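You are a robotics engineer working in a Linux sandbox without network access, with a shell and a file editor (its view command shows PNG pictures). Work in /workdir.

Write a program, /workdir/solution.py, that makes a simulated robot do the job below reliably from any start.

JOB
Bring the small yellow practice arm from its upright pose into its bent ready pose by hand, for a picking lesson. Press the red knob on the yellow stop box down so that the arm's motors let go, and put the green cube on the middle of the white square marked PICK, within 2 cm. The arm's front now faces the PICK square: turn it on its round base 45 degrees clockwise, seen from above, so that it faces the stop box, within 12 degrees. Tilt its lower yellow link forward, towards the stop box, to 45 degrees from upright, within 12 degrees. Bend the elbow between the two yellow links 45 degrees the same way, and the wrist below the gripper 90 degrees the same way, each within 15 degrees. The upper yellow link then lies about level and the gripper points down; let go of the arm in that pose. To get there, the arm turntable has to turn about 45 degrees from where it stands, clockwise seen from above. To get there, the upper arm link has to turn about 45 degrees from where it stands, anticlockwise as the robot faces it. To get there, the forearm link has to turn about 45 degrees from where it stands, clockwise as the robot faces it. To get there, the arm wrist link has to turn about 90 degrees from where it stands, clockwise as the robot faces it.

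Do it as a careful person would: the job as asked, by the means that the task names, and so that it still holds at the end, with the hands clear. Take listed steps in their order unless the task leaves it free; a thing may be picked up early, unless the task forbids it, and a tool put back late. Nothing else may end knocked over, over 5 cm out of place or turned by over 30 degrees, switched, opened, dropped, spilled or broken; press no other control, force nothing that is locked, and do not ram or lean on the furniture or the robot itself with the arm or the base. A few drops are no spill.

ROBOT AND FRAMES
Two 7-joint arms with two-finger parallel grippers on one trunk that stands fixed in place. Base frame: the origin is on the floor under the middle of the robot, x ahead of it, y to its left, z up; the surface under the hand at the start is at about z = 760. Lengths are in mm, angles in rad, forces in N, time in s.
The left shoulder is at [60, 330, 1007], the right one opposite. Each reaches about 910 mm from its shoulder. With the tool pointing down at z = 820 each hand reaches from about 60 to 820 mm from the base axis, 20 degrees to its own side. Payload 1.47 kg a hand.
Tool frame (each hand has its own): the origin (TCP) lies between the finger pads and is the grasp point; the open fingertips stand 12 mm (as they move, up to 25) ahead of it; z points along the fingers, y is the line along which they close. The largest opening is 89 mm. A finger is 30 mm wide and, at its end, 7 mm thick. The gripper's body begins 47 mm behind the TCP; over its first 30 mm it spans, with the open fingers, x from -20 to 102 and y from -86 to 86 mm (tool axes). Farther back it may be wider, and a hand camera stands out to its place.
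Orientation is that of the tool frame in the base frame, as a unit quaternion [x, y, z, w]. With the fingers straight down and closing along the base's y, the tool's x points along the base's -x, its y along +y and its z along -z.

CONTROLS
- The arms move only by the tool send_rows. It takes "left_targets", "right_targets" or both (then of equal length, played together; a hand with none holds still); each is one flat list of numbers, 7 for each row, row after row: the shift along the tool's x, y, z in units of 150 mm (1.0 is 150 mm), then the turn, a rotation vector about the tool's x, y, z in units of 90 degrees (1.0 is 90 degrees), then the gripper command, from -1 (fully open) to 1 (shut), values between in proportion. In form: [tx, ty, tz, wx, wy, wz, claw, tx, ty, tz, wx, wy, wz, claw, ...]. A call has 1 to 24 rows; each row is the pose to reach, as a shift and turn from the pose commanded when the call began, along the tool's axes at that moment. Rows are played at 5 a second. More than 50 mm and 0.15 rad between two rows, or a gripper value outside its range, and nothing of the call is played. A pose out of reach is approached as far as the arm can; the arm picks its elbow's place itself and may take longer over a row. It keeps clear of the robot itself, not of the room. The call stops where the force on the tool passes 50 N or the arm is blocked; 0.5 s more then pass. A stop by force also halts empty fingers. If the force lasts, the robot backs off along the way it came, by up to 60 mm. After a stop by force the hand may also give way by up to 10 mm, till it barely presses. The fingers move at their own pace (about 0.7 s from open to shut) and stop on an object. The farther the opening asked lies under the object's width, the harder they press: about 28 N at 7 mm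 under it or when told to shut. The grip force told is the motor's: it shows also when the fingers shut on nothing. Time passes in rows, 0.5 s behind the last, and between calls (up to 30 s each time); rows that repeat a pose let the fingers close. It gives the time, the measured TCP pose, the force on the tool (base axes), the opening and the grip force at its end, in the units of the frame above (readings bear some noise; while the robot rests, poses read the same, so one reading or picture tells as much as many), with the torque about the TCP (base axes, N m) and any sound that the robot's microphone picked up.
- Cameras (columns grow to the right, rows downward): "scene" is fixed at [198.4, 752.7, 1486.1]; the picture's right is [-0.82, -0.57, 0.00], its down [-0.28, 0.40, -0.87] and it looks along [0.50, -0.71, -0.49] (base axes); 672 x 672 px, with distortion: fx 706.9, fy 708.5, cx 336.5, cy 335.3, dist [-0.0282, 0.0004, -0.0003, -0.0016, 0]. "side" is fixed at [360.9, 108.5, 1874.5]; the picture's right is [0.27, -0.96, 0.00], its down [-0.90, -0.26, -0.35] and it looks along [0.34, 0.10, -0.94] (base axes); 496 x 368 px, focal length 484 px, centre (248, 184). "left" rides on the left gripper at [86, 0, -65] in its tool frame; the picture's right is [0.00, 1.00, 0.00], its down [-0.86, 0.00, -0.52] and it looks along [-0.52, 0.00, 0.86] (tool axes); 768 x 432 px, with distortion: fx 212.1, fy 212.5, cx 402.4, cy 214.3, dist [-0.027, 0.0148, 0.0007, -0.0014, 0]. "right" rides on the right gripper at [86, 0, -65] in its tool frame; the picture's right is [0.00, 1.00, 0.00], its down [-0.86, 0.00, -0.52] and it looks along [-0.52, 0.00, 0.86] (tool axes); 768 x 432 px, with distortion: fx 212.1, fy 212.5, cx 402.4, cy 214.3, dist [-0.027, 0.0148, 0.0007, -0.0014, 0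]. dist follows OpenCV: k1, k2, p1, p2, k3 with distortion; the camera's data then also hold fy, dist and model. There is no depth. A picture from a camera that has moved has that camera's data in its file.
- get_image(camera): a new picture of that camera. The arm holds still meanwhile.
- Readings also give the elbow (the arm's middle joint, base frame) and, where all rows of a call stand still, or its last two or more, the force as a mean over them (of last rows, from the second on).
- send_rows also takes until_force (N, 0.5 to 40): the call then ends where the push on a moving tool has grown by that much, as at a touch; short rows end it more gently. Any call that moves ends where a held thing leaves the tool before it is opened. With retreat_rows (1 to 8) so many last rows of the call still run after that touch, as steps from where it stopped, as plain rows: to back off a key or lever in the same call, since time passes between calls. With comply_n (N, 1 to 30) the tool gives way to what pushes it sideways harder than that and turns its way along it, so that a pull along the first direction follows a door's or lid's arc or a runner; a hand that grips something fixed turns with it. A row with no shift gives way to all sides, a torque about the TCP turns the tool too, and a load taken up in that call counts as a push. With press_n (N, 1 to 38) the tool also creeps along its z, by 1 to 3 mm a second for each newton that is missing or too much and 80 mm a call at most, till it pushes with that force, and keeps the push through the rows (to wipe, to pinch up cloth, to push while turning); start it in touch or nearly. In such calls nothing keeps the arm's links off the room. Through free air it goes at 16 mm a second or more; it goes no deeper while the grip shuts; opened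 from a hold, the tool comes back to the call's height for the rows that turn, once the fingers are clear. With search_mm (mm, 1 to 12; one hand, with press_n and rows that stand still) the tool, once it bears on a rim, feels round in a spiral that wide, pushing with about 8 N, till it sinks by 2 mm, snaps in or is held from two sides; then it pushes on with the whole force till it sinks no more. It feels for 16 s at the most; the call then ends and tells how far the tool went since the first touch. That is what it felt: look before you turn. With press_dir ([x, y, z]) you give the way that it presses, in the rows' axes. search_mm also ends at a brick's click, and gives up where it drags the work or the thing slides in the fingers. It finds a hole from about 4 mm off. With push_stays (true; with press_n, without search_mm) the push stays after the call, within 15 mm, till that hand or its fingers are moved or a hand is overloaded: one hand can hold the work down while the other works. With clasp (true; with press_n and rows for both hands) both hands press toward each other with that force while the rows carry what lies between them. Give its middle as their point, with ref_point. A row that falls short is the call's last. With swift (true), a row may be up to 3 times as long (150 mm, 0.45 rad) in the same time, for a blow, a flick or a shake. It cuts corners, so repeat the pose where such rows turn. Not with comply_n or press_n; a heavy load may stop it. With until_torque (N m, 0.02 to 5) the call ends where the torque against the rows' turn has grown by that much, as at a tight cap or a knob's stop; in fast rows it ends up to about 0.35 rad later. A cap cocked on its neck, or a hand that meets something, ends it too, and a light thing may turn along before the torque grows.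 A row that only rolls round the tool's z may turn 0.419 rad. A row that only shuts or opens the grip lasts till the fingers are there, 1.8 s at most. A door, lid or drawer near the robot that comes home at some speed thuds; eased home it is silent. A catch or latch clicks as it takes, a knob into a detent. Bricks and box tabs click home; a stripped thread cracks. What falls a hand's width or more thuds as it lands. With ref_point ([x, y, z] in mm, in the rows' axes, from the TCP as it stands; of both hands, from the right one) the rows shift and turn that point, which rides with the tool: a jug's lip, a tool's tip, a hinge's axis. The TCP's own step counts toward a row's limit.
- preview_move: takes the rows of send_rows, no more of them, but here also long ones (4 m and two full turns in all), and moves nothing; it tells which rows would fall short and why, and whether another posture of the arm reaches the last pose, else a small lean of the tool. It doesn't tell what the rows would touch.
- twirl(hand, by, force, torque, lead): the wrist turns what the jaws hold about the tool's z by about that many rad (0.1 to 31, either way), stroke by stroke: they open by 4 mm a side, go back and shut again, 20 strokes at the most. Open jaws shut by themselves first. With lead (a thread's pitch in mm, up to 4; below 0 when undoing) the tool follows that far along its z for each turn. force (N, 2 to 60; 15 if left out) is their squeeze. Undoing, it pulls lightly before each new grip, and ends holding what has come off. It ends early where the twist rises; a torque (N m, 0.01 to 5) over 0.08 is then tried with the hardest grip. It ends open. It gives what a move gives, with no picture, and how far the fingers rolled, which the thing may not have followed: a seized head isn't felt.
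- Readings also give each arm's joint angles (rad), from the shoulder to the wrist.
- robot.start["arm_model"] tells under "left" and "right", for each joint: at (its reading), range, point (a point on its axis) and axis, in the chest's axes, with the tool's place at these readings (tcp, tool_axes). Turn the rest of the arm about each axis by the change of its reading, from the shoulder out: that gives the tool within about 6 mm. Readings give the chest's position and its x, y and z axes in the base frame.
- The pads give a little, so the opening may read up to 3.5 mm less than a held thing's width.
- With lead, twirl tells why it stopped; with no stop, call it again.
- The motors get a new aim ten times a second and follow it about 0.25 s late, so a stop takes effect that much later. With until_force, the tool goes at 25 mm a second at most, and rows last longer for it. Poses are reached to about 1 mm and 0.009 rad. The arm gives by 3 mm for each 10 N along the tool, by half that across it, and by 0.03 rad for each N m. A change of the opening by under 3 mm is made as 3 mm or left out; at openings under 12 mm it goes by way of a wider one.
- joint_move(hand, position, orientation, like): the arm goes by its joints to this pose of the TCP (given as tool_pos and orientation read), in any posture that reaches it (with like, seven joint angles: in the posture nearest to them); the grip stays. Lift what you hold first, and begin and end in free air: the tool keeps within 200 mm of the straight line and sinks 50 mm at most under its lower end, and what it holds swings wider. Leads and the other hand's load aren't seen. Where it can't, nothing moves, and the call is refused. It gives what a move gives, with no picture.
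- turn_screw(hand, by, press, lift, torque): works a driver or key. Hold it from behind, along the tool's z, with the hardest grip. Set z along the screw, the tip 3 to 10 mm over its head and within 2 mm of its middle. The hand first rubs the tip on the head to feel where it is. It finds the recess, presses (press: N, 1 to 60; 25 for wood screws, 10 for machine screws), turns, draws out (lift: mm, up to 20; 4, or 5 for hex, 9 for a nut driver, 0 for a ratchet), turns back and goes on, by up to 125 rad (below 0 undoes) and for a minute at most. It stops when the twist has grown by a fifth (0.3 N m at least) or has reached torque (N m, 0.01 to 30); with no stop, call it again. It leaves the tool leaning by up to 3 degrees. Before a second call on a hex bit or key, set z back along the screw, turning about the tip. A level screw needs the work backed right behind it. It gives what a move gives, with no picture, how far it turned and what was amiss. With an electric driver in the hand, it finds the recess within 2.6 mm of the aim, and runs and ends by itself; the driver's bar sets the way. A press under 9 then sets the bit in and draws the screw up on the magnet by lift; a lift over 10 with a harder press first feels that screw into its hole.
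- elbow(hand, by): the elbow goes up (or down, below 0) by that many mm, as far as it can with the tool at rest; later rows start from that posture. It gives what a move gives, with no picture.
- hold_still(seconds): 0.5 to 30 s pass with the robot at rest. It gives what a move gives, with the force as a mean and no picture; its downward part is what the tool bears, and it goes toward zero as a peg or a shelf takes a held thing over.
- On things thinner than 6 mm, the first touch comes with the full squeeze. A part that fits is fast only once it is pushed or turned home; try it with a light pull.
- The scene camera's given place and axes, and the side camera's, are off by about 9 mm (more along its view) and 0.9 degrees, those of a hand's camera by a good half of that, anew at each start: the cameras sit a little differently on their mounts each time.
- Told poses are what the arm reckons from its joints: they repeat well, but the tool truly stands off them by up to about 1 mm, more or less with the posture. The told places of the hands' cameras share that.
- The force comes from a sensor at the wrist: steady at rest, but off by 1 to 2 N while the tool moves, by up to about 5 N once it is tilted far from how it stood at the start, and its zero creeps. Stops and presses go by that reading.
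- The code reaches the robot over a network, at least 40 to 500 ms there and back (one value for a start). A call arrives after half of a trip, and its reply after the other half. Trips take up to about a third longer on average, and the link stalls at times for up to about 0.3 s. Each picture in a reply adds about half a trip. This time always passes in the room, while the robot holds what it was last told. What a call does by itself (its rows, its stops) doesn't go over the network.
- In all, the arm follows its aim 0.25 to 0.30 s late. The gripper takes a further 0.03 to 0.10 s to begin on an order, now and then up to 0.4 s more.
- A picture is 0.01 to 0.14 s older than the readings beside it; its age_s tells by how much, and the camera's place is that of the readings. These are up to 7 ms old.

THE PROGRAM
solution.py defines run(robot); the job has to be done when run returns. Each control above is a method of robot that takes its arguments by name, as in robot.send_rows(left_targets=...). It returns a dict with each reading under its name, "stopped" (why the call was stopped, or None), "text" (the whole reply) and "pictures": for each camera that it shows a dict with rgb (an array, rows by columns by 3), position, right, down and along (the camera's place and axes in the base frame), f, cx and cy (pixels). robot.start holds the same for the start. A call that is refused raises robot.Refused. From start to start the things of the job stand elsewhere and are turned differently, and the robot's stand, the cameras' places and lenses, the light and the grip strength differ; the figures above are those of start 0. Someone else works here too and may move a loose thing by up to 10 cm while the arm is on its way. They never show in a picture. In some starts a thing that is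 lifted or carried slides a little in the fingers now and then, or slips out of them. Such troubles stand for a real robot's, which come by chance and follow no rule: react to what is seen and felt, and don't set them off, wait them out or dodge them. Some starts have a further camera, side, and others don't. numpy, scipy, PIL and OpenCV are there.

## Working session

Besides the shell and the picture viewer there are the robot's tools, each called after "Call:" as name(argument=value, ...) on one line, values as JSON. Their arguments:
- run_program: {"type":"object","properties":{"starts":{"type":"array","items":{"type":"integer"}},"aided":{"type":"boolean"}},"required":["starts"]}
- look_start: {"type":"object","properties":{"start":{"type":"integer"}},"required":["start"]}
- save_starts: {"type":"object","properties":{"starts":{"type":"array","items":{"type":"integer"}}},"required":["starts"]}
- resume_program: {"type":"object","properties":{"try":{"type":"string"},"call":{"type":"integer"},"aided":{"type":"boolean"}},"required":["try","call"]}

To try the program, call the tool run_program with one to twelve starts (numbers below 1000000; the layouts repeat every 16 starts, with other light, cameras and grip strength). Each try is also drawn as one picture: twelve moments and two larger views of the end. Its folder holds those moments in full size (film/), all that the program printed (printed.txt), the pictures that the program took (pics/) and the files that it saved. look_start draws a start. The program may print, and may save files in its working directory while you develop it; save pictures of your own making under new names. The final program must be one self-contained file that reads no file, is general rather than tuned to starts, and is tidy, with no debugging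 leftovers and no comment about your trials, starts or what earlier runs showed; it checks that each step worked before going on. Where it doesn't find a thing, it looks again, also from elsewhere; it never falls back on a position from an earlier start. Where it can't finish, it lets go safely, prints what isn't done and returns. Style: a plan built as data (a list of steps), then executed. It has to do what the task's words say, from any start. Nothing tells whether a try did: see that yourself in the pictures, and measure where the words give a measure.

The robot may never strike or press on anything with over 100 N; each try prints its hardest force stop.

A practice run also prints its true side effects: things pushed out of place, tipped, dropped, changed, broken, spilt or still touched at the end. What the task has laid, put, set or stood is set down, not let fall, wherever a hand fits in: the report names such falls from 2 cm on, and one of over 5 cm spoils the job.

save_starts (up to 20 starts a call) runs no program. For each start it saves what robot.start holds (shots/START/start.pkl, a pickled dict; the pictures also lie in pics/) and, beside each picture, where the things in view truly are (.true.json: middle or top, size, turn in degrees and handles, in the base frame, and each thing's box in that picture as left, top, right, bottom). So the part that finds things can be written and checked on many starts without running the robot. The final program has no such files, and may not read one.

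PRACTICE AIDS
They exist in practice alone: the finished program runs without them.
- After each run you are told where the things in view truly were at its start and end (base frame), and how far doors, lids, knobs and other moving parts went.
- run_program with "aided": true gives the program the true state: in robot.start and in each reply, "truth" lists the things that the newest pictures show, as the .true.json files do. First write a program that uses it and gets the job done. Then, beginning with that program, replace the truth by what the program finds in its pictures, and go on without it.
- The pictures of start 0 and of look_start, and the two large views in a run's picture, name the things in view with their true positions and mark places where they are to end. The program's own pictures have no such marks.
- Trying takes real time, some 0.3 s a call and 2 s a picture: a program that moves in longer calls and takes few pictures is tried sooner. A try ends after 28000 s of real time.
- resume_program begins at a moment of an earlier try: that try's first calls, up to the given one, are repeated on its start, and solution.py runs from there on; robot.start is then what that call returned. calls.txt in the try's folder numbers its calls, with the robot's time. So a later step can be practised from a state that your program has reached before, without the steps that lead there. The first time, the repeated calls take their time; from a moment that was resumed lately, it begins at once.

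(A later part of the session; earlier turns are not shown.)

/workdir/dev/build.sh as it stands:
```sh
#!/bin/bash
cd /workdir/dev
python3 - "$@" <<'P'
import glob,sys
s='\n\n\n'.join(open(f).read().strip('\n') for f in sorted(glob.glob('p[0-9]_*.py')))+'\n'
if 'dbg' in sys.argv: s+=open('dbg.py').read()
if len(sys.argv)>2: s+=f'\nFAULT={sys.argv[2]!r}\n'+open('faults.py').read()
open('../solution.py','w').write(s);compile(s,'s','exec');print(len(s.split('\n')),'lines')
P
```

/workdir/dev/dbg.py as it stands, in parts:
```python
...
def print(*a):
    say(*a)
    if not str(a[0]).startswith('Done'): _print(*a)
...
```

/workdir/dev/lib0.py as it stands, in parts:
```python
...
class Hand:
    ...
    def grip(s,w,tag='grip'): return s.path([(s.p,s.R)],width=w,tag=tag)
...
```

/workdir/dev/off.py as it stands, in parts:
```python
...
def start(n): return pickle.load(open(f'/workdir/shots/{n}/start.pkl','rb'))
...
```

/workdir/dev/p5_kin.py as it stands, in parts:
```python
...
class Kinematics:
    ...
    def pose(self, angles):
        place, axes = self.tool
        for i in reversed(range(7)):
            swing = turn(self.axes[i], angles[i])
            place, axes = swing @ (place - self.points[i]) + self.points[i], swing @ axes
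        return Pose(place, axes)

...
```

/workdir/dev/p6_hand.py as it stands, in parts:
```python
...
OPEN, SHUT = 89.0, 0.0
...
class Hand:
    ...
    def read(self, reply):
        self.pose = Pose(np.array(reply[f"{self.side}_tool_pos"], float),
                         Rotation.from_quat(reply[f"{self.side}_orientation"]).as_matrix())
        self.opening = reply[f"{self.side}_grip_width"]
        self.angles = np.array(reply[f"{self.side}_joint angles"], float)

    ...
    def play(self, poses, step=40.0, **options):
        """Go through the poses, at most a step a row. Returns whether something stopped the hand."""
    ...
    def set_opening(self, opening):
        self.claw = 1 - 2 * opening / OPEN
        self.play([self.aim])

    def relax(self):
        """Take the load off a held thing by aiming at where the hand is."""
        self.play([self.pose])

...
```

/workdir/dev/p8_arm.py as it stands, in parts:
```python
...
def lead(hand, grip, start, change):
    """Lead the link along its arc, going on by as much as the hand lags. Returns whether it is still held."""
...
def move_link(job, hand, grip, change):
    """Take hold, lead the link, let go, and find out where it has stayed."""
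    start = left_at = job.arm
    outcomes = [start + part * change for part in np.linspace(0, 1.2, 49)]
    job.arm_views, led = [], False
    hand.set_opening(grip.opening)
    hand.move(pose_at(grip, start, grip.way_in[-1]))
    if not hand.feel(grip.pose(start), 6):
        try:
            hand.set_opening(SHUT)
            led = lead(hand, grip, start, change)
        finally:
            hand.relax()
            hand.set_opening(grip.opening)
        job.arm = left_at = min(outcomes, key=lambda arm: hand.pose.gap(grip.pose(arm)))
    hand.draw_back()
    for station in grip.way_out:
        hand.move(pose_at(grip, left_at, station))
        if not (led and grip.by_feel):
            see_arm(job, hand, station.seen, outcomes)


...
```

Call:
run_program(starts=[859,4,9], aided=true)

```text
start 859: the program ran to its end; ended at 391 s after 209 calls; force stops 0; side effects: none; picture: runs/020_start859/film.png
truly, at the start (base frame, mm): emergency stop knob middle [640.0, 330.0, 836.0], slid to 0.0 (shut 0.0, open 7.0); test cube middle [538.0, -202.0, 772.0], turned 79.0 degrees; pick sticker top [670.0, 80.0, 760.0], turned -90.0 degrees; arm turntable middle [900.0, 80.0, 852.0], turned to 0.0 degrees (shut 0.0, open 90.0); upper arm link middle [900.0, 80.0, 964.0], turned to -0.0 degrees (shut 0.0, open 85.0); forearm link middle [900.0, 80.0, 1100.0], turned to -0.0 degrees (shut 0.0, open 120.0); arm wrist link middle [900.0, 80.0, 1190.0], turned to -0.0 degrees (shut 0.0, open 90.0)
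truly, at the end (base frame, mm): emergency stop knob middle [640.0, 330.0, 829.0], slid to 7.0 (shut 0.0, open 7.0); test cube middle [669.0, 79.0, 772.0], turned 34.0 degrees; pick sticker top [670.0, 80.0, 760.0], turned -90.0 degrees; arm turntable middle [900.0, 80.0, 852.0], turned to -44.8 degrees (shut 0.0, open 90.0); upper arm link middle [855.0, 125.0, 937.0], turned to 45.9 degrees (shut 0.0, open 85.0); forearm link middle [770.0, 209.0, 976.0], turned to 46.5 degrees (shut 0.0, open 120.0); arm wrist link middle [732.0, 247.0, 939.0], turned to 88.7 degrees (shut 0.0, open 90.0); right gripper jaw middle [714.0, 227.0, 900.0], slid to 0.0 (shut 0.0, open 21.0); peg block middle [545.0, 170.0, 773.0], turned -90.0 degrees; brass peg middle [545.0, 220.0, 796.0], turned -90.0 degrees; test cube middle [555.0, -112.0, 772.0], turned -99.0 degrees; left gripper jaw middle [751.0, 265.0, 900.0], slid to 0.0 (shut 0.0, open 21.0); steel peg middle [540.0, 310.0, 790.0], turned -90.0 degrees; test cube middle [555.0, -256.0, 772.0], turned -71.0 degrees; steel parts dish middle [758.0, 325.0, 777.0], turned -90.0 degrees; cross screwdriver middle [575.0, -472.0, 775.0], turned -86.0 degrees
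truly, parts that move: emergency stop knob slides from 0 (shut) to 7 (open) mm: 0 at the start, 0 to 7 on the way, 7 at the end; arm turntable turns from 0 (shut) to 90 (open) degrees: 0 at the start, -44.9 to 0.1 on the way, -44.8 at the end; upper arm link turns from 0 (shut) to 85 (open) degrees: -0 at the start, -0.2 to 45.9 on the way, 45.9 at the end; forearm link turns from 0 (shut) to 120 (open) degrees: -0 at the start, -0 to 46.6 on the way, 46.5 at the end; arm wrist link turns from 0 (shut) to 90 (open) degrees: -0 at the start, -0 to 88.7 on the way, 88.7 at the end; open key slides from 0 (shut) to 1 (open) mm: -0 at the start, -0 to -0 on the way, -0 at the end; speed key slides from 0 (shut) to 1 (open) mm: -0 at the start, -0 to -0 on the way, -0 at the end; wrist plus key slides from 0 (shut) to 1 (open) mm: -0 at the start, -0 to -0 on the way, -0 at the end

start 4: the program ran to its end; ended at 375 s after 206 calls; force stops 1, the hardest at 50 N; side effects: none; picture: runs/020_start4/film.png
truly, at the start (base frame, mm): emergency stop knob middle [640.0, 230.0, 836.0], slid to 0.0 (shut 0.0, open 7.0); test cube middle [368.0, -192.0, 772.0], turned -85.0 degrees; pick sticker top [670.0, -20.0, 760.0], turned -90.0 degrees; arm turntable middle [900.0, -20.0, 852.0], turned to 0.0 degrees (shut 0.0, open 90.0); upper arm link middle [900.0, -20.0, 964.0], turned to -0.0 degrees (shut 0.0, open 85.0); forearm link middle [900.0, -20.0, 1100.0], turned to -0.0 degrees (shut 0.0, open 120.0); arm wrist link middle [900.0, -20.0, 1190.0], turned to -0.0 degrees (shut 0.0, open 90.0)
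truly, at the end (base frame, mm): emergency stop knob middle [640.0, 230.0, 829.0], slid to 7.0 (shut 0.0, open 7.0); test cube middle [669.0, -21.0, 772.0], turned -30.0 degrees; pick sticker top [670.0, -20.0, 760.0], turned -90.0 degrees; arm turntable middle [900.0, -20.0, 852.0], turned to -44.8 degrees (shut 0.0, open 90.0); upper arm link middle [856.0, 23.0, 939.0], turned to 44.4 degrees (shut 0.0, open 85.0); forearm link middle [772.0, 107.0, 984.0], turned to 44.4 degrees (shut 0.0, open 120.0); arm wrist link middle [732.0, 146.0, 950.0], turned to 88.6 degrees (shut 0.0, open 90.0); right gripper jaw middle [712.0, 129.0, 911.0], slid to 0.0 (shut 0.0, open 21.0); peg block middle [545.0, 70.0, 773.0], turned -90.0 degrees; brass peg middle [545.0, 120.0, 796.0], turned -90.0 degrees; left gripper jaw middle [750.0, 167.0, 911.0], slid to 0.0 (shut 0.0, open 21.0); steel peg middle [540.0, 210.0, 790.0], turned -90.0 degrees; test cube middle [360.0, -120.0, 772.0], turned -99.0 degrees; test cube middle [360.0, -264.0, 772.0], turned -71.0 degrees; cross screwdriver middle [380.0, -480.0, 775.0], turned -86.0 degrees; steel parts dish middle [758.0, 225.0, 777.0], turned -90.0 degrees
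truly, parts that move: emergency stop knob slides from 0 (shut) to 7 (open) mm: 0 at the start, 0 to 7 on the way, 7 at the end; arm turntable turns from 0 (shut) to 90 (open) degrees: 0 at the start, -44.8 to 0 on the way, -44.8 at the end; upper arm link turns from 0 (shut) to 85 (open) degrees: -0 at the start, -0.1 to 44.4 on the way, 44.4 at the end; forearm link turns from 0 (shut) to 120 (open) degrees: -0 at the start, -0 to 44.9 on the way, 44.4 at the end; arm wrist link turns from 0 (shut) to 90 (open) degrees: -0 at the start, -0 to 88.7 on the way, 88.6 at the end; left gripper jaw slides from 0 (shut) to 21 (open) mm: 0 at the start, 0 to 0 on the way, 0 at the end; right gripper jaw slides from 0 (shut) to 21 (open) mm: 0 at the start, 0 to 0 on the way, 0 at the end; bench scale tare button slides from 0 (shut) to 2 (open) mm: -0 at the start, -0 to -0 on the way, -0 at the end

start 9: the program ran to its end; ended at 388 s after 209 calls; force stops 0; side effects: none; picture: runs/020_start9/film.png
truly, at the start (base frame, mm): emergency stop knob middle [640.0, 380.0, 836.0], slid to 0.0 (shut 0.0, open 7.0); test cube middle [618.0, 25.0, 772.0], turned 144.0 degrees; pick sticker top [670.0, 130.0, 760.0], turned -90.0 degrees; arm turntable middle [900.0, 130.0, 852.0], turned to 0.0 degrees (shut 0.0, open 90.0); upper arm link middle [900.0, 130.0, 964.0], turned to -0.0 degrees (shut 0.0, open 85.0); forearm link middle [900.0, 130.0, 1100.0], turned to -0.0 degrees (shut 0.0, open 120.0); arm wrist link middle [900.0, 130.0, 1190.0], turned to -0.0 degrees (shut 0.0, open 90.0)
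truly, at the end (base frame, mm): emergency stop knob middle [640.0, 380.0, 829.0], slid to 7.0 (shut 0.0, open 7.0); test cube middle [669.0, 129.0, 772.0], turned 162.0 degrees; pick sticker top [670.0, 130.0, 760.0], turned -90.0 degrees; arm turntable middle [900.0, 130.0, 852.0], turned to -44.8 degrees (shut 0.0, open 90.0); upper arm link middle [854.0, 175.0, 936.0], turned to 46.3 degrees (shut 0.0, open 85.0); forearm link middle [769.0, 259.0, 976.0], turned to 45.6 degrees (shut 0.0, open 120.0); arm wrist link middle [731.0, 298.0, 940.0], turned to 87.9 degrees (shut 0.0, open 90.0); test cube middle [555.0, 112.0, 772.0], turned -99.0 degrees; right gripper jaw middle [712.0, 279.0, 900.0], slid to 0.0 (shut 0.0, open 21.0); peg block middle [545.0, 220.0, 773.0], turned -90.0 degrees; brass peg middle [545.0, 270.0, 796.0], turned -90.0 degrees; test cube middle [555.0, -32.0, 772.0], turned -71.0 degrees; left gripper jaw middle [749.0, 317.0, 900.0], slid to 0.0 (shut 0.0, open 21.0); test cube middle [563.0, -104.0, 772.0], turned -57.0 degrees; steel peg middle [540.0, 360.0, 790.0], turned -90.0 degrees; free key middle [588.0, -831.0, 789.0], slid to -0.0 (shut 0.0, open 1.0)
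truly, parts that move: emergency stop knob slides from 0 (shut) to 7 (open) mm: 0 at the start, 0 to 7 on the way, 7 at the end; arm turntable turns from 0 (shut) to 90 (open) degrees: 0 at the start, -44.8 to 0.3 on the way, -44.8 at the end; upper arm link turns from 0 (shut) to 85 (open) degrees: -0 at the start, -0.2 to 46.3 on the way, 46.3 at the end; forearm link turns from 0 (shut) to 120 (open) degrees: -0 at the start, -0 to 45.7 on the way, 45.6 at the end; arm wrist link turns from 0 (shut) to 90 (open) degrees: -0 at the start, -0 to 87.9 on the way, 87.9 at the end; free key slides from 0 (shut) to 1 (open) mm: -0 at the start, -0 to -0 on the way, -0 at the end; open key slides from 0 (shut) to 1 (open) mm: -0 at the start, -0 to -0 on the way, -0 at the end; speed key slides from 0 (shut) to 1 (open) mm: -0 at the start, -0 to -0 on the way, -0 at the end
```

```bash
cd /workdir; grep -n -B14 -A8 "passed its limit" runs/020_start4/log.txt | cut -c1-190; for d in runs/020_*; do awk '/Done: tilt/{f=1} f' $d/log.txt | grep -E "w=(3[0-9]|2[0-9])\." | awk '{for(i=1;i<=NF;i++) if($i~/^w=/) printf $i" "}'; echo; done; grep -h "FIT\|Done\|look" runs/020_start4/log.txt | cut -c1-110 | head -60
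```

```text
123-  #108 send_ 1 l t=185.9 p=888,-7,993 F=1,1,1 w=58.9 q=0.1,1.3,1.0,0.7,0.0,0.2,-1.0 e=349,271,1044  
124-  #109 send_ 1 l t=186.9 p=888,-7,993 F=3,3,1 w=88.9 q=0.1,1.3,1.0,0.7,0.0,0.2,-1.0 e=349,271,1044  
125-  #110 send_12 l t=190.0 p=848,34,1011 F=2,3,1 w=88.9 q=-0.3,1.1,1.1,1.2,0.2,0.0,-1.1 e=339,355,1107  
126-  #111 send_ 2 l t=191.1 p=804,79,994 F=2,3,1 w=88.9 q=-0.5,1.1,1.2,1.6,0.1,-0.1,-1.2 e=320,422,1119  
127-  #112 send_ 4 l t=192.7 p=690,37,1033 F=3,3,1 w=88.9 q=-0.7,0.9,1.3,2.0,0.2,-0.4,-1.1 e=276,435,1183  
128-Done: turn the practice arm to face the stop box.
129-  #113 joint 0 l t=193.9 p=691,37,1035 F=2,3,1 w=88.9 q=-0.5,0.6,1.2,2.0,0.5,-0.3,-0.9 e=242,378,1237  
130-  #114 joint 0 l t=195.1 p=690,37,1037 F=2,3,1 w=88.9 q=-0.3,0.4,0.9,1.9,0.8,-0.1,-0.6 e=216,335,1260  
131-  #115 joint 0 l t=196.5 p=691,36,1041 F=2,2,1 w=88.9 q=0.2,0.3,0.3,1.8,1.3,0.2,-0.1 e=192,291,1271  
132-  #116 joint 0 l t=198.1 p=692,36,1044 F=3,2,1 w=88.9 q=0.6,0.3,-0.2,1.8,1.8,0.5,0.3 e=181,267,1272  
133-  #117 joint 0 l t=199.5 p=692,36,1047 F=3,3,2 w=88.9 q=1.0,0.4,-0.7,1.9,2.4,0.7,0.8 e=168,233,1267  
134-  #118 send_ 4 l t=201.0 p=812,71,1006 F=3,3,2 w=88.9 q=0.7,0.8,-0.7,1.5,2.3,0.9,1.0 e=262,204,1185  
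135-  #119 send_ 1 l t=201.8 p=812,71,1006 F=2,3,2 w=88.9 q=0.7,0.8,-0.7,1.5,2.3,0.9,1.0 e=262,204,1186  
136-  #120 send_22 l t=206.8 p=890,-5,1006 F=3,3,2 w=88.9 q=0.5,1.3,-0.7,0.6,2.2,0.6,1.4 e=328,211,1058  
137:  #121 send_ 1 l t=207.9 p=888,-8,1006 F=2,3,2 w=58.9 q=0.5,1.3,-0.7,0.6,2.2,0.6,1.4 e=327,210,1059 stopped in row 1 (left hand): the force on the tool passed its limit a 
138-  #122 send_24 l t=213.4 p=861,20,1000 F=10,-3,4 w=58.9 q=0.6,1.0,-0.6,1.1,2.5,0.8,1.0 e=302,202,1123  
139-  #123 send_10 l t=216.0 p=849,32,993 F=10,-2,6 w=58.9 q=0.6,1.0,-0.5,1.2,2.5,0.9,0.9 e=297,205,1138  
140-  #124 send_ 4 l t=217.5 p=845,35,990 F=8,-2,7 w=58.9 q=0.6,0.9,-0.5,1.3,2.5,0.9,0.9 e=295,207,1141  
141-  #125 send_ 1 l t=218.3 p=845,36,990 F=2,3,3 w=58.9 q=0.6,1.0,-0.6,1.3,2.5,0.9,0.9 e=294,203,1140  
142-  #126 send_ 1 l t=219.5 p=845,36,990 F=2,3,2 w=88.9 q=0.6,1.0,-0.6,1.3,2.5,0.9,0.9 e=294,203,1140  
143-  #127 send_13 l t=222.8 p=803,78,990 F=3,3,2 w=88.9 q=0.6,0.8,-0.6,1.6,2.5,1.0,0.8 e=269,217,1186  
144-  #128 send_ 1 l t=223.7 p=788,96,988 F=2,3,2 w=88.9 q=0.6,0.7,-0.6,1.7,2.5,1.1,0.8 e=260,224,1201  
145-  #129 send_ 5 l t=225.3 p=667,-23,988 F=2,3,2 w=88.9 q=0.9,0.5,-0.5,2.0,2.7,0.9,0.5 e=186,213,1250  
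w=33.1 w=33.1 w=33.1 w=33.1 w=33.8 w=33.4 w=33.4 w=33.4 w=33.4 w=24.3 w=23.9 w=23.9 w=23.9 w=23.9 w=23.9 w=23.9 w=23.9 w=23.9 
w=33.2 w=33.2 w=33.2 w=33.2 w=33.2 w=33.7 w=33.7 w=33.2 w=33.7 w=33.2 w=24.0 w=24.0 w=24.0 w=24.0 w=24.0 w=24.0 w=24.0 w=24.0 
w=33.2 w=33.6 w=33.6 w=33.2 w=33.2 w=34.0 w=33.6 w=33.6 w=33.6 w=33.6 w=24.4 w=24.4 w=24.4 w=24.0 w=25.2 w=25.2 w=25.2 w=25.2 w=24.4 
Done: fault.
  #6 look scene [0.0, 0.0, -0.0, -0.0, -0.0] [[368.0, -192.0, -85.0]]
  #7 look side [0.0, 0.0, -0.0, -0.0, -0.0] [[368.0, -192.0, -85.0]]
  #9 look left [0.0, 0.0, -0.0, -0.0, -0.0] [[368.0, -192.0, -85.0]]
  #11 look right [0.0, 0.0, -0.0, -0.0, -0.0] [[368.0, -192.0, -85.0]]
Done: find the things on the bench.
Done: fault.
  #14 look left [0.0, 0.0, -0.0, -0.0, -0.0] [[368.0, -192.0, -85.0]]
  #16 look scene [0.0, 0.0, -0.0, -0.0, -0.0] [[368.0, -192.0, -85.0]]
  #17 look side [0.0, 0.0, -0.0, -0.0, -0.0] [[368.0, -192.0, -85.0]]
  #19 look left [0.0, 0.0, -0.0, -0.0, -0.0] [[368.0, -192.0, -85.0]]
  #21 look right [0.0, 0.0, -0.0, -0.0, -0.0] [[368.0, -192.0, -85.0]]
  #24 look left [0.0, 0.0, -0.0, -0.0, -0.0] [[368.0, -192.0, -85.0]]
    FIT knob_shape 1 [641.2 231.8] 627
Done: press the stop knob.
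  #39 look left [7.0, 0.0, -0.0, -0.0, -0.0] [[368.0, -192.0, -85.0]]
    FIT sticker_shape 1 [670.5 -19.2  90. ] 2464
Done: measure the PICK square.
  #42 look right [7.0, 0.0, -0.0, -0.0, -0.0] [[368.0, -192.0, -85.0]]
  #44 look scene [7.0, 0.0, -0.0, -0.0, -0.0] [[368.0, -192.0, -85.0]]
  #45 look side [7.0, 0.0, -0.0, -0.0, -0.0] [[368.0, -192.0, -85.0]]
  #47 look left [7.0, 0.0, -0.0, -0.0, -0.0] [[368.0, -192.0, -85.0]]
  #49 look right [7.0, 0.0, -0.0, -0.0, -0.0] [[368.0, -192.0, -85.0]]
  #52 look left [7.0, 0.0, -0.0, -0.0, -0.0] [[368.0, -192.0, -85.0]]
    FIT cube_shape 1 [ 370.  -191.    94.5] 362
  #54 look left [7.0, 0.0, -0.0, -0.0, -0.0] [[368.0, -192.0, -85.0]]
    FIT cube_shape 1 [ 370.  -191.     4.5] 457
  #67 look left [7.0, 0.0, -0.0, -0.0, -0.0] [[519.0, -88.0, -29.0]]
    FIT cube_shape 1 [520.9 -87.3  63. ] 340
  #69 look left [7.0, 0.0, -0.0, -0.0, -0.0] [[519.0, -88.0, -29.0]]
    FIT cube_shape 1 [520.9 -87.3  63. ] 439
  #81 look left [7.0, 0.0, -0.0, -0.0, -0.0] [[669.0, -21.0, -30.0]]
    FIT cube_shape 1 [670.3 -19.  -29.2] 402
Done: put the green cube on PICK.
  #85 look left [7.0, 0.0, -0.0, -0.0, -0.0] [[669.0, -21.0, -30.0]]
    FIT arm_shape 1 [912.5 -20.  180.    0.    0.    0. ] 1894
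  #87 look left [7.0, 0.0, -0.0, -0.0, -0.0] [[669.0, -21.0, -30.0]]
    FIT arm_shape 2 [902.6 -18.5 179.8   0.    0.    0. ] 7665
Done: turn the practice arm to face the stop box.
Done: tilt the lower link.
  #150 look left [7.0, -44.7, 43.5, 0.2, 0.3] [[669.0, -21.0, -30.0]]
    FIT arm_shape 1 [ 902.6  -18.5 -223.8   42.9    1.5    0. ] 3521
  #152 look left [7.0, -44.7, 43.5, 0.2, 0.3] [[669.0, -21.0, -30.0]]
    FIT arm_shape 2 [ 902.6  -18.5 -224.8   43.2    1.     0. ] 9599
  #163 look left [7.0, -44.7, 43.7, 26.3, 0.5] [[669.0, -21.0, -30.0]]
    FIT arm_shape 1 [ 902.6  -18.5 -223.8   44.    24.9    6. ] 6687
  #176 look left [7.0, -44.6, 44.2, 44.7, 0.8] [[669.0, -21.0, -30.0]]
    FIT arm_shape 1 [ 902.6  -18.5 -224.3   45.1   42.     8. ] 8490
Done: bend the elbow.
  #178 look left [7.0, -44.6, 44.2, 44.7, 0.8] [[669.0, -21.0, -30.0]]
    FIT arm_shape 2 [ 902.6  -18.5 -224.3   45.1   42.     7. ] 13817
  #189 look left [7.0, -44.6, 44.1, 44.1, 54.6] [[669.0, -21.0, -30.0]]
    FIT arm_shape 1 [ 902.6  -18.5 -226.8   45.1   42.5   56.8] 17359
  #202 look left [7.0, -44.8, 44.4, 44.4, 88.6] [[669.0, -21.0, -30.0]]
    FIT arm_shape 1 [ 902.6  -18.5 -225.3   45.1   43.5   88.7] 8626
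Done: bend the wrist.
  #205 look left [7.0, -44.8, 44.4, 44.4, 88.6] [[669.0, -21.0, -30.0]]
    FIT arm_shape 2 [ 902.6  -18.5 -225.3   45.1   44.    87.7] 12536
Done: check the pose with the hands clear.
  #206 look left [7.0, -44.8, 44.4, 44.4, 88.6] [[669.0, -21.0, -30.0]]
```

```bash
cd /workdir; cat > solution.py <<'E'
import numpy as np
def run(robot):
    def show(n,a): print(n,a['time_s'],a['left_tool_pos'],a['left_orientation'],a['left_grip_width'],a['left_grip_force'],a['left_wrist_force'],a['left_ft_torque'],a['stopped'],[l for l in a['text'].split('\n') if not l.startswith(('left_','right_','chest','time','truth'))])
    show('start',robot.start)
    for w in (72,66,62):
        show(w,robot.send_rows(left_targets=[0,0,0,0,0,0,1-2*w/89]*3,comply_n=5))
    show('shut',robot.send_rows(left_targets=[0,0,0,0,0,0,1]*4,comply_n=5))
    show('hold',robot.send_rows(left_targets=[0,0,0,0,0,0,1]))
    show('open',robot.send_rows(left_targets=[0,0,0,0,0,0,-1]))
    show('shift',robot.send_rows(left_targets=[0,7/150,0,0,0,0,-1]))
    show('shut',robot.send_rows(left_targets=[0,0,0,0,0,0,1]*6,comply_n=5))
    show('open',robot.send_rows(left_targets=[0,0,0,0,0,0,-1]))
    show('shift',robot.send_rows(left_targets=[0,-7/150,0,0,0,0,-1]))
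    rows=[]
    for w in np.linspace(76,50,14): rows+=[0,0,0,0,0,0,1-2*w/89]
    show('slow',robot.send_rows(left_targets=rows,comply_n=5))
    show('open',robot.send_rows(left_targets=[0,0,0,0,0,0,-1]))
E
```

```text
(no output)
```

Call:
resume_program(try="020_start4", call=120)

```text
start 4: the program ran to its end; ended at 226 s after 12 calls; force stops 0; side effects: none; picture: runs/021_start4/film.png
truly, at the start (base frame, mm): emergency stop knob middle [640.0, 230.0, 836.0], slid to 0.0 (shut 0.0, open 7.0); test cube middle [368.0, -192.0, 772.0], turned -85.0 degrees; pick sticker top [670.0, -20.0, 760.0], turned -90.0 degrees; arm turntable middle [900.0, -20.0, 852.0], turned to 0.0 degrees (shut 0.0, open 90.0); upper arm link middle [900.0, -20.0, 964.0], turned to -0.0 degrees (shut 0.0, open 85.0); forearm link middle [900.0, -20.0, 1100.0], turned to -0.0 degrees (shut 0.0, open 120.0); arm wrist link middle [900.0, -20.0, 1190.0], turned to -0.0 degrees (shut 0.0, open 90.0)
truly, at the end (base frame, mm): emergency stop knob middle [640.0, 230.0, 829.0], slid to 7.0 (shut 0.0, open 7.0); test cube middle [669.0, -21.0, 772.0], turned -30.0 degrees; pick sticker top [670.0, -20.0, 760.0], turned -90.0 degrees; arm turntable middle [900.0, -20.0, 852.0], turned to -44.7 degrees (shut 0.0, open 90.0); upper arm link middle [901.0, -21.0, 964.0], turned to -0.7 degrees (shut 0.0, open 85.0); forearm link middle [902.0, -22.0, 1100.0], turned to -0.0 degrees (shut 0.0, open 120.0); arm wrist link middle [903.0, -23.0, 1189.0], turned to -0.0 degrees (shut 0.0, open 90.0); right gripper jaw middle [884.0, -42.0, 1229.0], slid to 0.0 (shut 0.0, open 21.0); left gripper jaw middle [922.0, -4.0, 1229.0], slid to 0.0 (shut 0.0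, open 21.0); bench scale tare button middle [864.0, 160.0, 779.0], slid to -0.0 (shut 0.0, open 2.0); bench scale middle [950.0, 215.0, 769.0], turned -90.0 degrees; sponge middle [1020.0, -240.0, 776.0]; steel parts dish middle [758.0, 225.0, 777.0], turned -90.0 degrees; cross screwdriver middle [380.0, -480.0, 775.0], turned -86.0 degrees; peg block middle [545.0, 70.0, 773.0], turned -90.0 degrees; brass peg middle [545.0, 120.0, 796.0], turned -90.0 degrees
truly, parts that move: emergency stop knob slides from 0 (shut) to 7 (open) mm: 0 at the start, 0 to 7 on the way, 7 at the end; arm turntable turns from 0 (shut) to 90 (open) degrees: 0 at the start, -44.7 to 0 on the way, -44.7 at the end; upper arm link turns from 0 (shut) to 85 (open) degrees: -0 at the start, -0.7 to 0.1 on the way, -0.7 at the end; forearm link turns from 0 (shut) to 120 (open) degrees: -0 at the start, -0 to -0 on the way, -0 at the end; arm wrist link turns from 0 (shut) to 90 (open) degrees: -0 at the start, -0 to -0 on the way, -0 at the end; left gripper jaw slides from 0 (shut) to 21 (open) mm: 0 at the start, 0 to 0 on the way, 0 at the end; right gripper jaw slides from 0 (shut) to 21 (open) mm: 0 at the start, 0 to 0 on the way, 0 at the end; bench scale tare button slides from 0 (shut) to 2 (open) mm: -0 at the start, -0 to -0 on the way, -0 at the end
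start 206.8 [890.2, -5.1, 1006.4] [0.288, 0.697, -0.251, 0.607] 88.9 0.2 [2.6, 3.1, 1.7] [0.1, 0.2, -0.58] None ["left joints allow a turn about the tool's z of: [4.887, -1.571]"]
72 208.3 [890.0, -5.5, 1006.4] [0.288, 0.697, -0.251, 0.607] 71.8 0.0 [2.7, 3.1, 1.6] [0.09, 0.19, -0.59] None ["left joints allow a turn about the tool's z of: [4.887, -1.571]"]
66 209.7 [890.0, -5.5, 1006.4] [0.288, 0.697, -0.251, 0.607] 66.1 0.1 [2.5, 3.1, 1.7] [0.1, 0.2, -0.58] None ["left joints allow a turn about the tool's z of: [4.887, -1.571]"]
62 210.9 [889.6, -6.3, 1006.5] [0.288, 0.697, -0.251, 0.607] 62.3 1.4 [0.9, 1.6, 1.7] [0.1, 0.23, -0.61] None ["left joints allow a turn about the tool's z of: [4.887, -1.571]"]
shut 212.6 [888.9, -7.7, 1006.4] [0.289, 0.697, -0.252, 0.606] 58.9 27.8 [-0.8, 1.3, 1.8] [0.12, 0.18, -0.76] None ["left joints allow a turn about the tool's z of: [4.887, -1.571]"]
hold 213.4 [888.9, -7.7, 1006.4] [0.288, 0.697, -0.252, 0.607] 58.9 28.3 [-2.3, 1.4, 1.8] [0.21, 0.56, -0.72] None ["left joints allow a turn about the tool's z of: [4.887, -1.571]"]
open 215.5 [888.9, -7.7, 1006.5] [0.289, 0.697, -0.252, 0.607] 88.9 0.2 [2.6, 2.9, 2.0] [0.14, 0.23, -0.58] None ["left joints allow a turn about the tool's z of: [4.887, -1.571]"]
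shift 216.3 [894.5, -1.0, 1006.5] [0.289, 0.697, -0.252, 0.606] 88.9 0.0 [2.2, 3.1, 1.9] [0.11, 0.2, -0.55] None ["left joints allow a turn about the tool's z of: [4.712, -1.571]"]
shut 218.5 [890.0, -8.7, 1007.6] [0.289, 0.696, -0.253, 0.607] 58.9 27.6 [-1.9, -0.2, 2.0] [0.0, -0.15, -0.36] None ["left joints allow a turn about the tool's z of: [4.887, -1.571]"]
open 220.2 [890.0, -8.8, 1007.6] [0.29, 0.696, -0.254, 0.606] 88.9 0.0 [2.4, 3.1, 2.0] [0.14, 0.23, -0.57] None ["left joints allow a turn about the tool's z of: [4.887, -1.571]"]
shift 221.0 [887.5, -9.3, 1006.8] [0.289, 0.696, -0.253, 0.607] 88.9 0.1 [2.5, 3.1, 1.8] [0.12, 0.21, -0.58] None ["left joints allow a turn about the tool's z of: [4.887, -1.571]"]
slow 225.4 [888.3, -7.2, 1007.0] [0.288, 0.697, -0.25, 0.607] 58.9 27.9 [2.0, 6.2, 2.6] [0.17, 0.57, -0.51] None ["left joints allow a turn about the tool's z of: [4.887, -1.571]"]
open 226.4 [887.3, -10.0, 1006.9] [0.288, 0.698, -0.25, 0.606] 88.9 0.0 [2.4, 3.0, 1.9] [0.13, 0.22, -0.55] None ["left joints allow a turn about the tool's z of: [4.887, -1.571]"]
```

```bash
cd /workdir/dev; python3 - <<'E'
def sub(f,a,b,n=1):
    s=open(f).read();assert s.count(a)==n,(f,a,s.count(a));open(f,'w').write(s.replace(a,b))
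sub('p6_hand.py','''    def relax(self):''','''    def clamp(self):
        """Shut the fingers on a thing that stands fast, giving way to it. Returns the shift that centred them."""
        before, self.claw = self.pose, 1.0
        self.play([self.aim] * 6, comply_n=5)
        self.aim, across = self.pose, self.pose.axes[:, 1]
        return across * ((self.pose.p - before.p) @ across)

    def relax(self):''')
sub('p8_arm.py','''    start = left_at = job.arm
    outcomes = [start + part * change for part in np.linspace(0, 1.2, 49)]
    job.arm_views, led = [], False
''','''    start = left_at = job.arm.copy()
    job.arm_views, outcomes, led = [], [], False
''')
sub('p8_arm.py','''            hand.set_opening(SHUT)
            led = lead(hand, grip, start, change)
        finally:
            hand.relax()
            hand.set_opening(grip.opening)
''','''            start[[X, Y]] += hand.clamp()[:2]
            led = lead(hand, grip, start, change)
        finally:
            hand.relax()
            hand.set_opening(grip.opening)
        outcomes = [start + part * change for part in np.linspace(0, 1.2, 49)]
''')
E
./build.sh dbg D
```

```text
1141 lines
```

Call:
run_program(starts=[4,2,5], aided=true)

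```text
start 4: the program ran to its end; ended at 310 s after 169 calls; force stops 0; side effects: none; picture: runs/022_start4/film.png
truly, at the start (base frame, mm): emergency stop knob middle [640.0, 230.0, 836.0], slid to 0.0 (shut 0.0, open 7.0); test cube middle [368.0, -192.0, 772.0], turned -85.0 degrees; pick sticker top [670.0, -20.0, 760.0], turned -90.0 degrees; arm turntable middle [900.0, -20.0, 852.0], turned to 0.0 degrees (shut 0.0, open 90.0); upper arm link middle [900.0, -20.0, 964.0], turned to -0.0 degrees (shut 0.0, open 85.0); forearm link middle [900.0, -20.0, 1100.0], turned to -0.0 degrees (shut 0.0, open 120.0); arm wrist link middle [900.0, -20.0, 1190.0], turned to -0.0 degrees (shut 0.0, open 90.0)
truly, at the end (base frame, mm): emergency stop knob middle [640.0, 230.0, 829.0], slid to 7.0 (shut 0.0, open 7.0); test cube middle [672.0, -21.0, 772.0], turned -64.0 degrees; pick sticker top [670.0, -20.0, 760.0], turned -90.0 degrees; arm turntable middle [900.0, -20.0, 852.0], turned to -45.5 degrees (shut 0.0, open 90.0); upper arm link middle [856.0, 25.0, 938.0], turned to 45.3 degrees (shut 0.0, open 85.0); forearm link middle [772.0, 110.0, 982.0], turned to 44.0 degrees (shut 0.0, open 120.0); arm wrist link middle [734.0, 149.0, 947.0], turned to 89.8 degrees (shut 0.0, open 90.0); cross screwdriver middle [380.0, -480.0, 775.0], turned -86.0 degrees; steel peg middle [540.0, 210.0, 790.0], turned -90.0 degrees; left gripper jaw middle [753.0, 168.0, 908.0], slid to 0.0 (shut 0.0, open 21.0); right gripper jaw middle [714.0, 131.0, 908.0], slid to 0.0 (shut 0.0, open 21.0)
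truly, parts that move: emergency stop knob slides from 0 (shut) to 7 (open) mm: 0 at the start, 0 to 7 on the way, 7 at the end; arm turntable turns from 0 (shut) to 90 (open) degrees: 0 at the start, -45.5 to 0 on the way, -45.5 at the end; upper arm link turns from 0 (shut) to 85 (open) degrees: -0 at the start, -0.1 to 45.4 on the way, 45.3 at the end; forearm link turns from 0 (shut) to 120 (open) degrees: -0 at the start, -0 to 44.1 on the way, 44 at the end; arm wrist link turns from 0 (shut) to 90 (open) degrees: -0 at the start, -0 to 89.8 on the way, 89.8 at the end; bench scale tare button slides from 0 (shut) to 2 (open) mm: -0 at the start, -0 to -0 on the way, -0 at the end; left gripper jaw slides from 0 (shut) to 21 (open) mm: 0 at the start, 0 to 0 on the way, 0 at the end; right gripper jaw slides from 0 (shut) to 21 (open) mm: 0 at the start, 0 to 0 on the way, 0 at the end

start 2: the program ran to its end; ended at 337 s after 169 calls; force stops 0; side effects: none; picture: runs/022_start2/film.png
truly, at the start (base frame, mm): emergency stop knob middle [640.0, 380.0, 836.0], slid to 0.0 (shut 0.0, open 7.0); test cube middle [587.0, -179.0, 772.0], turned -1.0 degrees; pick sticker top [670.0, 130.0, 760.0], turned -90.0 degrees; arm turntable middle [900.0, 130.0, 852.0], turned to 0.0 degrees (shut 0.0, open 90.0); upper arm link middle [900.0, 130.0, 964.0], turned to -0.0 degrees (shut 0.0, open 85.0); forearm link middle [900.0, 130.0, 1100.0], turned to -0.0 degrees (shut 0.0, open 120.0); arm wrist link middle [900.0, 130.0, 1190.0], turned to -0.0 degrees (shut 0.0, open 90.0)
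truly, at the end (base frame, mm): emergency stop knob middle [640.0, 380.0, 829.0], slid to 7.0 (shut 0.0, open 7.0); test cube middle [669.0, 131.0, 772.0], turned 71.0 degrees; pick sticker top [670.0, 130.0, 760.0], turned -90.0 degrees; arm turntable middle [900.0, 130.0, 852.0], turned to -45.8 degrees (shut 0.0, open 90.0); upper arm link middle [854.0, 177.0, 935.0], turned to 47.8 degrees (shut 0.0, open 85.0); forearm link middle [770.0, 264.0, 972.0], turned to 44.9 degrees (shut 0.0, open 120.0); arm wrist link middle [733.0, 302.0, 935.0], turned to 89.3 degrees (shut 0.0, open 90.0); steel peg middle [540.0, 360.0, 790.0], turned -90.0 degrees; right gripper jaw middle [715.0, 282.0, 896.0], slid to 0.0 (shut 0.0, open 21.0); left gripper jaw middle [753.0, 320.0, 896.0], slid to 0.0 (shut 0.0, open 21.0); brass peg middle [545.0, 270.0, 796.0], turned -90.0 degrees; free key middle [588.0, -831.0, 789.0], slid to -0.0 (shut 0.0, open 1.0); open key middle [587.0, -845.0, 789.0], slid to -0.0 (shut 0.0, open 1.0); speed key middle [605.0, -833.0, 789.0], slid to -0.0 (shut 0.0, open 1.0); wrist minus key middle [585.0, -859.0, 789.0], slid to -0.0 (shut 0.0, open 1.0); close key middle [603.0, -847.0, 789.0], slid to -0.0 (shut 0.0, open 1.0)
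truly, parts that move: emergency stop knob slides from 0 (shut) to 7 (open) mm: 0 at the start, 0 to 7 on the way, 7 at the end; arm turntable turns from 0 (shut) to 90 (open) degrees: 0 at the start, -45.9 to 0 on the way, -45.8 at the end; upper arm link turns from 0 (shut) to 85 (open) degrees: -0 at the start, -0.1 to 47.8 on the way, 47.8 at the end; forearm link turns from 0 (shut) to 120 (open) degrees: -0 at the start, -0 to 44.9 on the way, 44.9 at the end; arm wrist link turns from 0 (shut) to 90 (open) degrees: -0 at the start, -0 to 89.3 on the way, 89.3 at the end; shoulder minus key slides from 0 (shut) to 1 (open) mm: -0 at the start, -0 to -0 on the way, -0 at the end; run key slides from 0 (shut) to 1 (open) mm: -0 at the start, -0 to -0 on the way, -0 at the end; bench scale tare button slides from 0 (shut) to 2 (open) mm: -0 at the start, -0 to -0 on the way, -0 at the end

start 5: the program ran to its end; ended at 322 s after 166 calls; force stops 0; side effects: none; picture: runs/022_start5/film.png
truly, at the start (base frame, mm): emergency stop knob middle [640.0, 280.0, 836.0], slid to 0.0 (shut 0.0, open 7.0); test cube middle [635.0, -128.0, 772.0], turned -146.0 degrees; pick sticker top [670.0, 30.0, 760.0], turned -90.0 degrees; arm turntable middle [900.0, 30.0, 852.0], turned to 0.0 degrees (shut 0.0, open 90.0); upper arm link middle [900.0, 30.0, 964.0], turned to -0.0 degrees (shut 0.0, open 85.0); forearm link middle [900.0, 30.0, 1100.0], turned to -0.0 degrees (shut 0.0, open 120.0); arm wrist link middle [900.0, 30.0, 1190.0], turned to -0.0 degrees (shut 0.0, open 90.0)
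truly, at the end (base frame, mm): emergency stop knob middle [640.0, 280.0, 829.0], slid to 7.0 (shut 0.0, open 7.0); test cube middle [669.0, 29.0, 772.0], turned -116.0 degrees; pick sticker top [670.0, 30.0, 760.0], turned -90.0 degrees; arm turntable middle [900.0, 30.0, 852.0], turned to -44.6 degrees (shut 0.0, open 90.0); upper arm link middle [854.0, 75.0, 936.0], turned to 46.5 degrees (shut 0.0, open 85.0); forearm link middle [769.0, 159.0, 977.0], turned to 44.7 degrees (shut 0.0, open 120.0); arm wrist link middle [730.0, 197.0, 941.0], turned to 89.5 degrees (shut 0.0, open 90.0); steel peg middle [540.0, 260.0, 790.0], turned -90.0 degrees; left gripper jaw middle [750.0, 216.0, 901.0], slid to 0.0 (shut 0.0, open 21.0); right gripper jaw middle [712.0, 178.0, 901.0], slid to 0.0 (shut 0.0, open 21.0); brass peg middle [545.0, 170.0, 796.0], turned -90.0 degrees
truly, parts that move: emergency stop knob slides from 0 (shut) to 7 (open) mm: 0 at the start, 0 to 7 on the way, 7 at the end; arm turntable turns from 0 (shut) to 90 (open) degrees: 0 at the start, -44.8 to 0.3 on the way, -44.6 at the end; upper arm link turns from 0 (shut) to 85 (open) degrees: -0 at the start, -0.1 to 46.6 on the way, 46.5 at the end; forearm link turns from 0 (shut) to 120 (open) degrees: -0 at the start, -0 to 44.9 on the way, 44.7 at the end; arm wrist link turns from 0 (shut) to 90 (open) degrees: -0 at the start, -0 to 89.5 on the way, 89.5 at the end; bench scale tare button slides from 0 (shut) to 2 (open) mm: -0 at the start, -0 to -0 on the way, -0 at the end; left gripper jaw slides from 0 (shut) to 21 (open) mm: 0 at the start, 0 to 0 on the way, 0 at the end; right gripper jaw slides from 0 (shut) to 21 (open) mm: 0 at the start, 0 to 0 on the way, 0 at the end
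```

View /workdir/runs/022_start2/film.png

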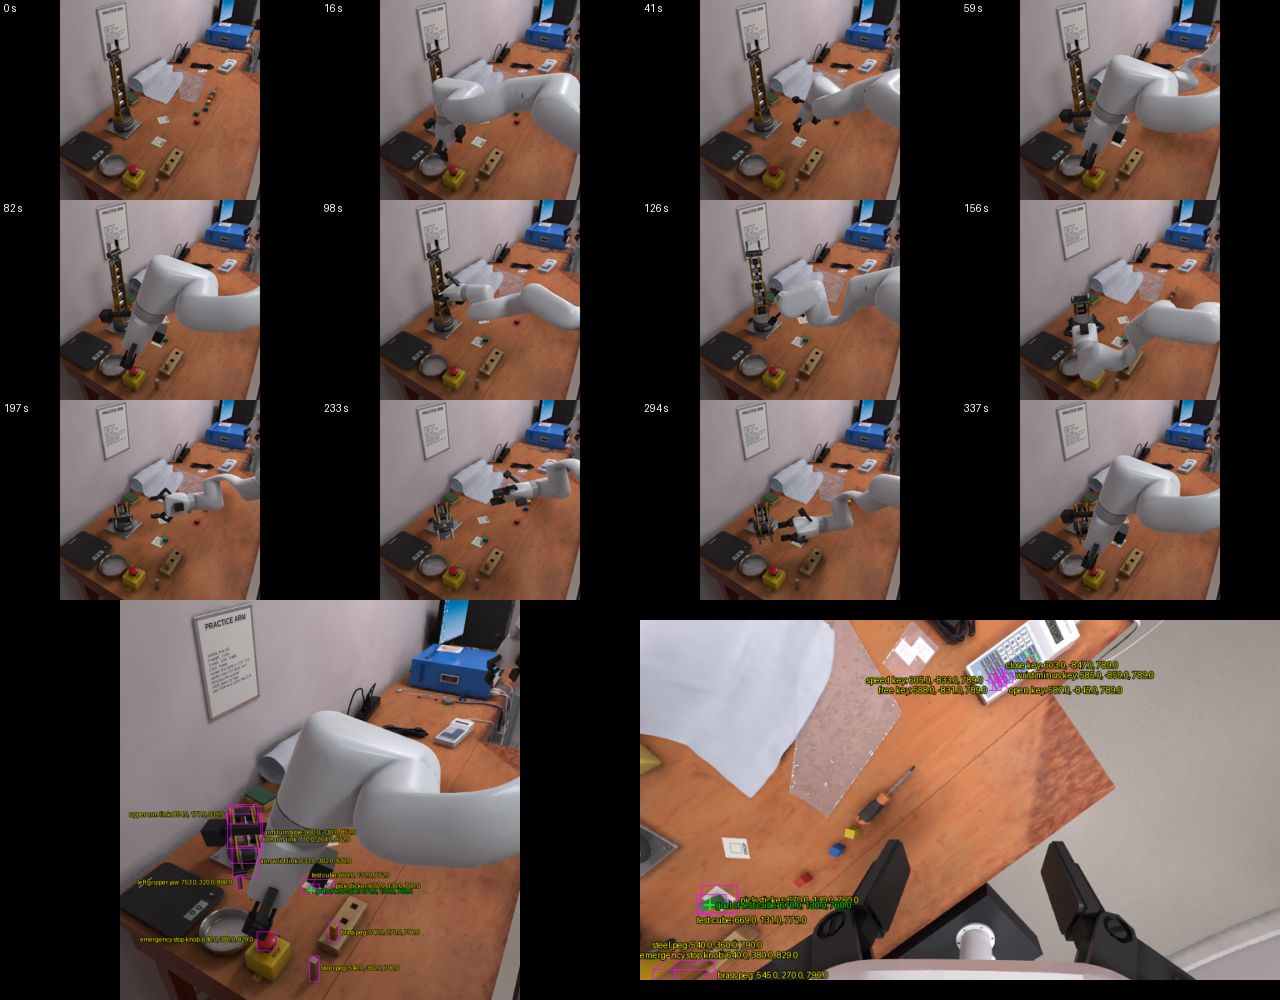

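```bash
cd /workdir; grep -h -A1 "send_ 6 l" runs/022_start[42]/log.txt | grep "w=[235]" | cut -c1-120 | head -30; grep -h "FIT arm" runs/022_start2/log.txt; dev/build.sh dbg
```

```text
  #53 send_ 6 l t=100.9 p=881,130,994 F=0,0,1 w=58.8 q=0.7,1.1,-0.7,1.3,0.2,-0.2,0.5 e=293,178,1114  
  #54 send_24 l t=106.5 p=884,139,995 F=-3,-2,3 w=59.3 q=-0.4,1.2,1.0,1.1,-1.0,-0.1,0.0 e=343,393,1074  
  #70 send_ 6 l t=140.2 p=887,143,1007 F=-3,-1,1 w=58.8 q=0.4,1.0,-0.7,1.1,2.2,1.0,1.2 e=322,248,1122  
  #71 send_24 l t=145.8 p=842,188,988 F=9,-5,5 w=58.8 q=0.4,0.9,-0.6,1.4,2.4,1.2,0.9 e=306,262,1160  
  #90 send_ 6 l t=181.1 p=767,236,1039 F=-1,-1,1 w=33.6 q=1.1,0.8,-1.0,1.6,-1.3,0.8,-0.1 e=211,140,1180  
  #91 send_24 l t=186.7 p=756,248,1017 F=-5,0,3 w=33.6 q=1.1,0.9,-1.0,1.6,-1.3,0.8,0.2 e=206,132,1175  
  #104 send_ 6 l t=210.7 p=691,307,1032 F=-1,-0,1 w=24.0 q=1.3,0.7,-1.1,2.0,-1.5,0.8,0.5 e=160,155,1226  
  #105 send_24 l t=216.3 p=692,306,1000 F=-3,1,1 w=24.0 q=1.3,0.7,-1.1,2.0,-1.5,0.8,1.4 e=169,145,1213  
  #123 send_ 6 l t=248.1 p=751,251,1004 F=-1,-0,1 w=33.6 q=0.9,0.7,-0.6,1.7,-1.6,1.0,0.5 e=224,177,1202  
  #124 send_24 l t=253.7 p=747,254,982 F=-3,1,4 w=33.6 q=0.9,0.7,-0.6,1.7,-1.6,1.0,0.8 e=229,172,1195  
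  #137 send_ 6 l t=279.1 p=704,298,931 F=1,-3,1 w=24.0 q=0.9,0.7,-0.7,1.9,-1.7,1.0,2.2 e=218,174,1205  
  #138 send_24 l t=284.7 p=714,291,927 F=1,-2,1 w=24.0 q=0.9,0.7,-0.6,1.9,-1.7,1.0,2.5 e=225,172,1198  
  #47 send_ 6 l t=75.7 p=882,-20,994 F=0,2,2 w=58.9 q=0.8,1.4,-1.2,0.7,0.5,0.2,0.7 e=302,158,1024  
  #48 send_24 l t=81.2 p=885,-10,994 F=2,-2,2 w=59.3 q=0.2,1.2,0.5,0.8,-0.0,-0.1,-0.5 e=341,250,1066  
  #64 send_ 6 l t=111.5 p=888,-7,1006 F=-4,4,2 w=58.9 q=0.5,1.2,-0.6,0.6,2.2,0.6,1.4 e=328,212,1059  
  #65 send_24 l t=117.0 p=842,40,987 F=9,-3,5 w=58.9 q=0.6,0.9,-0.5,1.3,2.5,0.9,0.9 e=297,212,1144  
  #85 send_ 6 l t=153.8 p=771,86,1041 F=-5,5,3 w=33.1 q=0.9,1.0,-0.6,1.1,-1.2,1.2,-0.4 e=241,130,1132  
  #86 send_24 l t=159.3 p=760,96,1021 F=-6,5,3 w=33.4 q=1.0,1.0,-0.6,1.2,-1.2,1.2,-0.0 e=232,126,1139  
  #101 send_ 6 l t=183.5 p=698,156,1040 F=-3,4,3 w=23.9 q=1.1,0.7,-0.7,1.7,-1.4,1.1,0.3 e=179,153,1215  
  #102 send_24 l t=189.8 p=700,155,1010 F=-2,3,3 w=23.9 q=1.1,0.7,-0.7,1.7,-1.4,1.1,1.1 e=184,140,1200  
  #119 send_ 6 l t=219.2 p=757,99,1011 F=-4,4,3 w=33.4 q=0.9,0.9,-0.5,1.2,-1.3,1.2,0.2 e=237,135,1145  
  #120 send_24 l t=224.6 p=753,103,991 F=-4,4,4 w=33.4 q=0.9,0.9,-0.5,1.3,-1.3,1.2,0.4 e=236,131,1141  
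  #135 send_ 6 l t=252.5 p=708,151,944 F=-2,3,3 w=23.9 q=1.1,0.8,-0.6,1.6,-1.4,1.1,1.9 e=207,128,1168  
  #136 send_24 l t=258.7 p=717,143,939 F=-1,4,2 w=23.9 q=1.0,0.9,-0.6,1.6,-1.4,1.1,2.2 e=213,124,1157  
    FIT arm_shape 1 [900.4 130.  178.5   0.    0.    0. ] 2768
    FIT arm_shape 2 [ 900.4  130.  -179.9    0.     0.     0. ] 8605
    FIT arm_shape 1 [ 899.7  129.6 -225.6   46.1   -0.5    0. ] 5208
    FIT arm_shape 2 [ 899.7  129.6 -225.6   46.1   -0.5    0. ] 11959
    FIT arm_shape 1 [ 900.   129.3 -225.1   47.6   22.3    4. ] 6964
    FIT arm_shape 2 [ 900.   129.3 -224.6   47.6   22.8    2. ] 12060
    FIT arm_shape 1 [ 900.   129.3 -226.1   48.    22.8   66.6] 15697
    FIT arm_shape 2 [ 900.   129.3 -226.1   48.    22.8   67.6] 19811
    FIT arm_shape 1 [ 900.   129.3 -225.6   48.    22.8   67.6] 4915
    FIT arm_shape 2 [ 900.   129.3 -225.1   47.6   23.3   67.6] 12440
    FIT arm_shape 1 [ 900.   129.3 -225.1   49.1   42.    67.6] 8014
    FIT arm_shape 2 [ 900.   129.3 -225.6   48.7   43.    65.6] 29917
    FIT arm_shape 1 [ 900.8  128.5 -226.1   48.7   43.    91. ] 11010
    FIT arm_shape 2 [ 900.8  128.5 -226.1   48.7   43.    91. ] 16545
1112 lines
```

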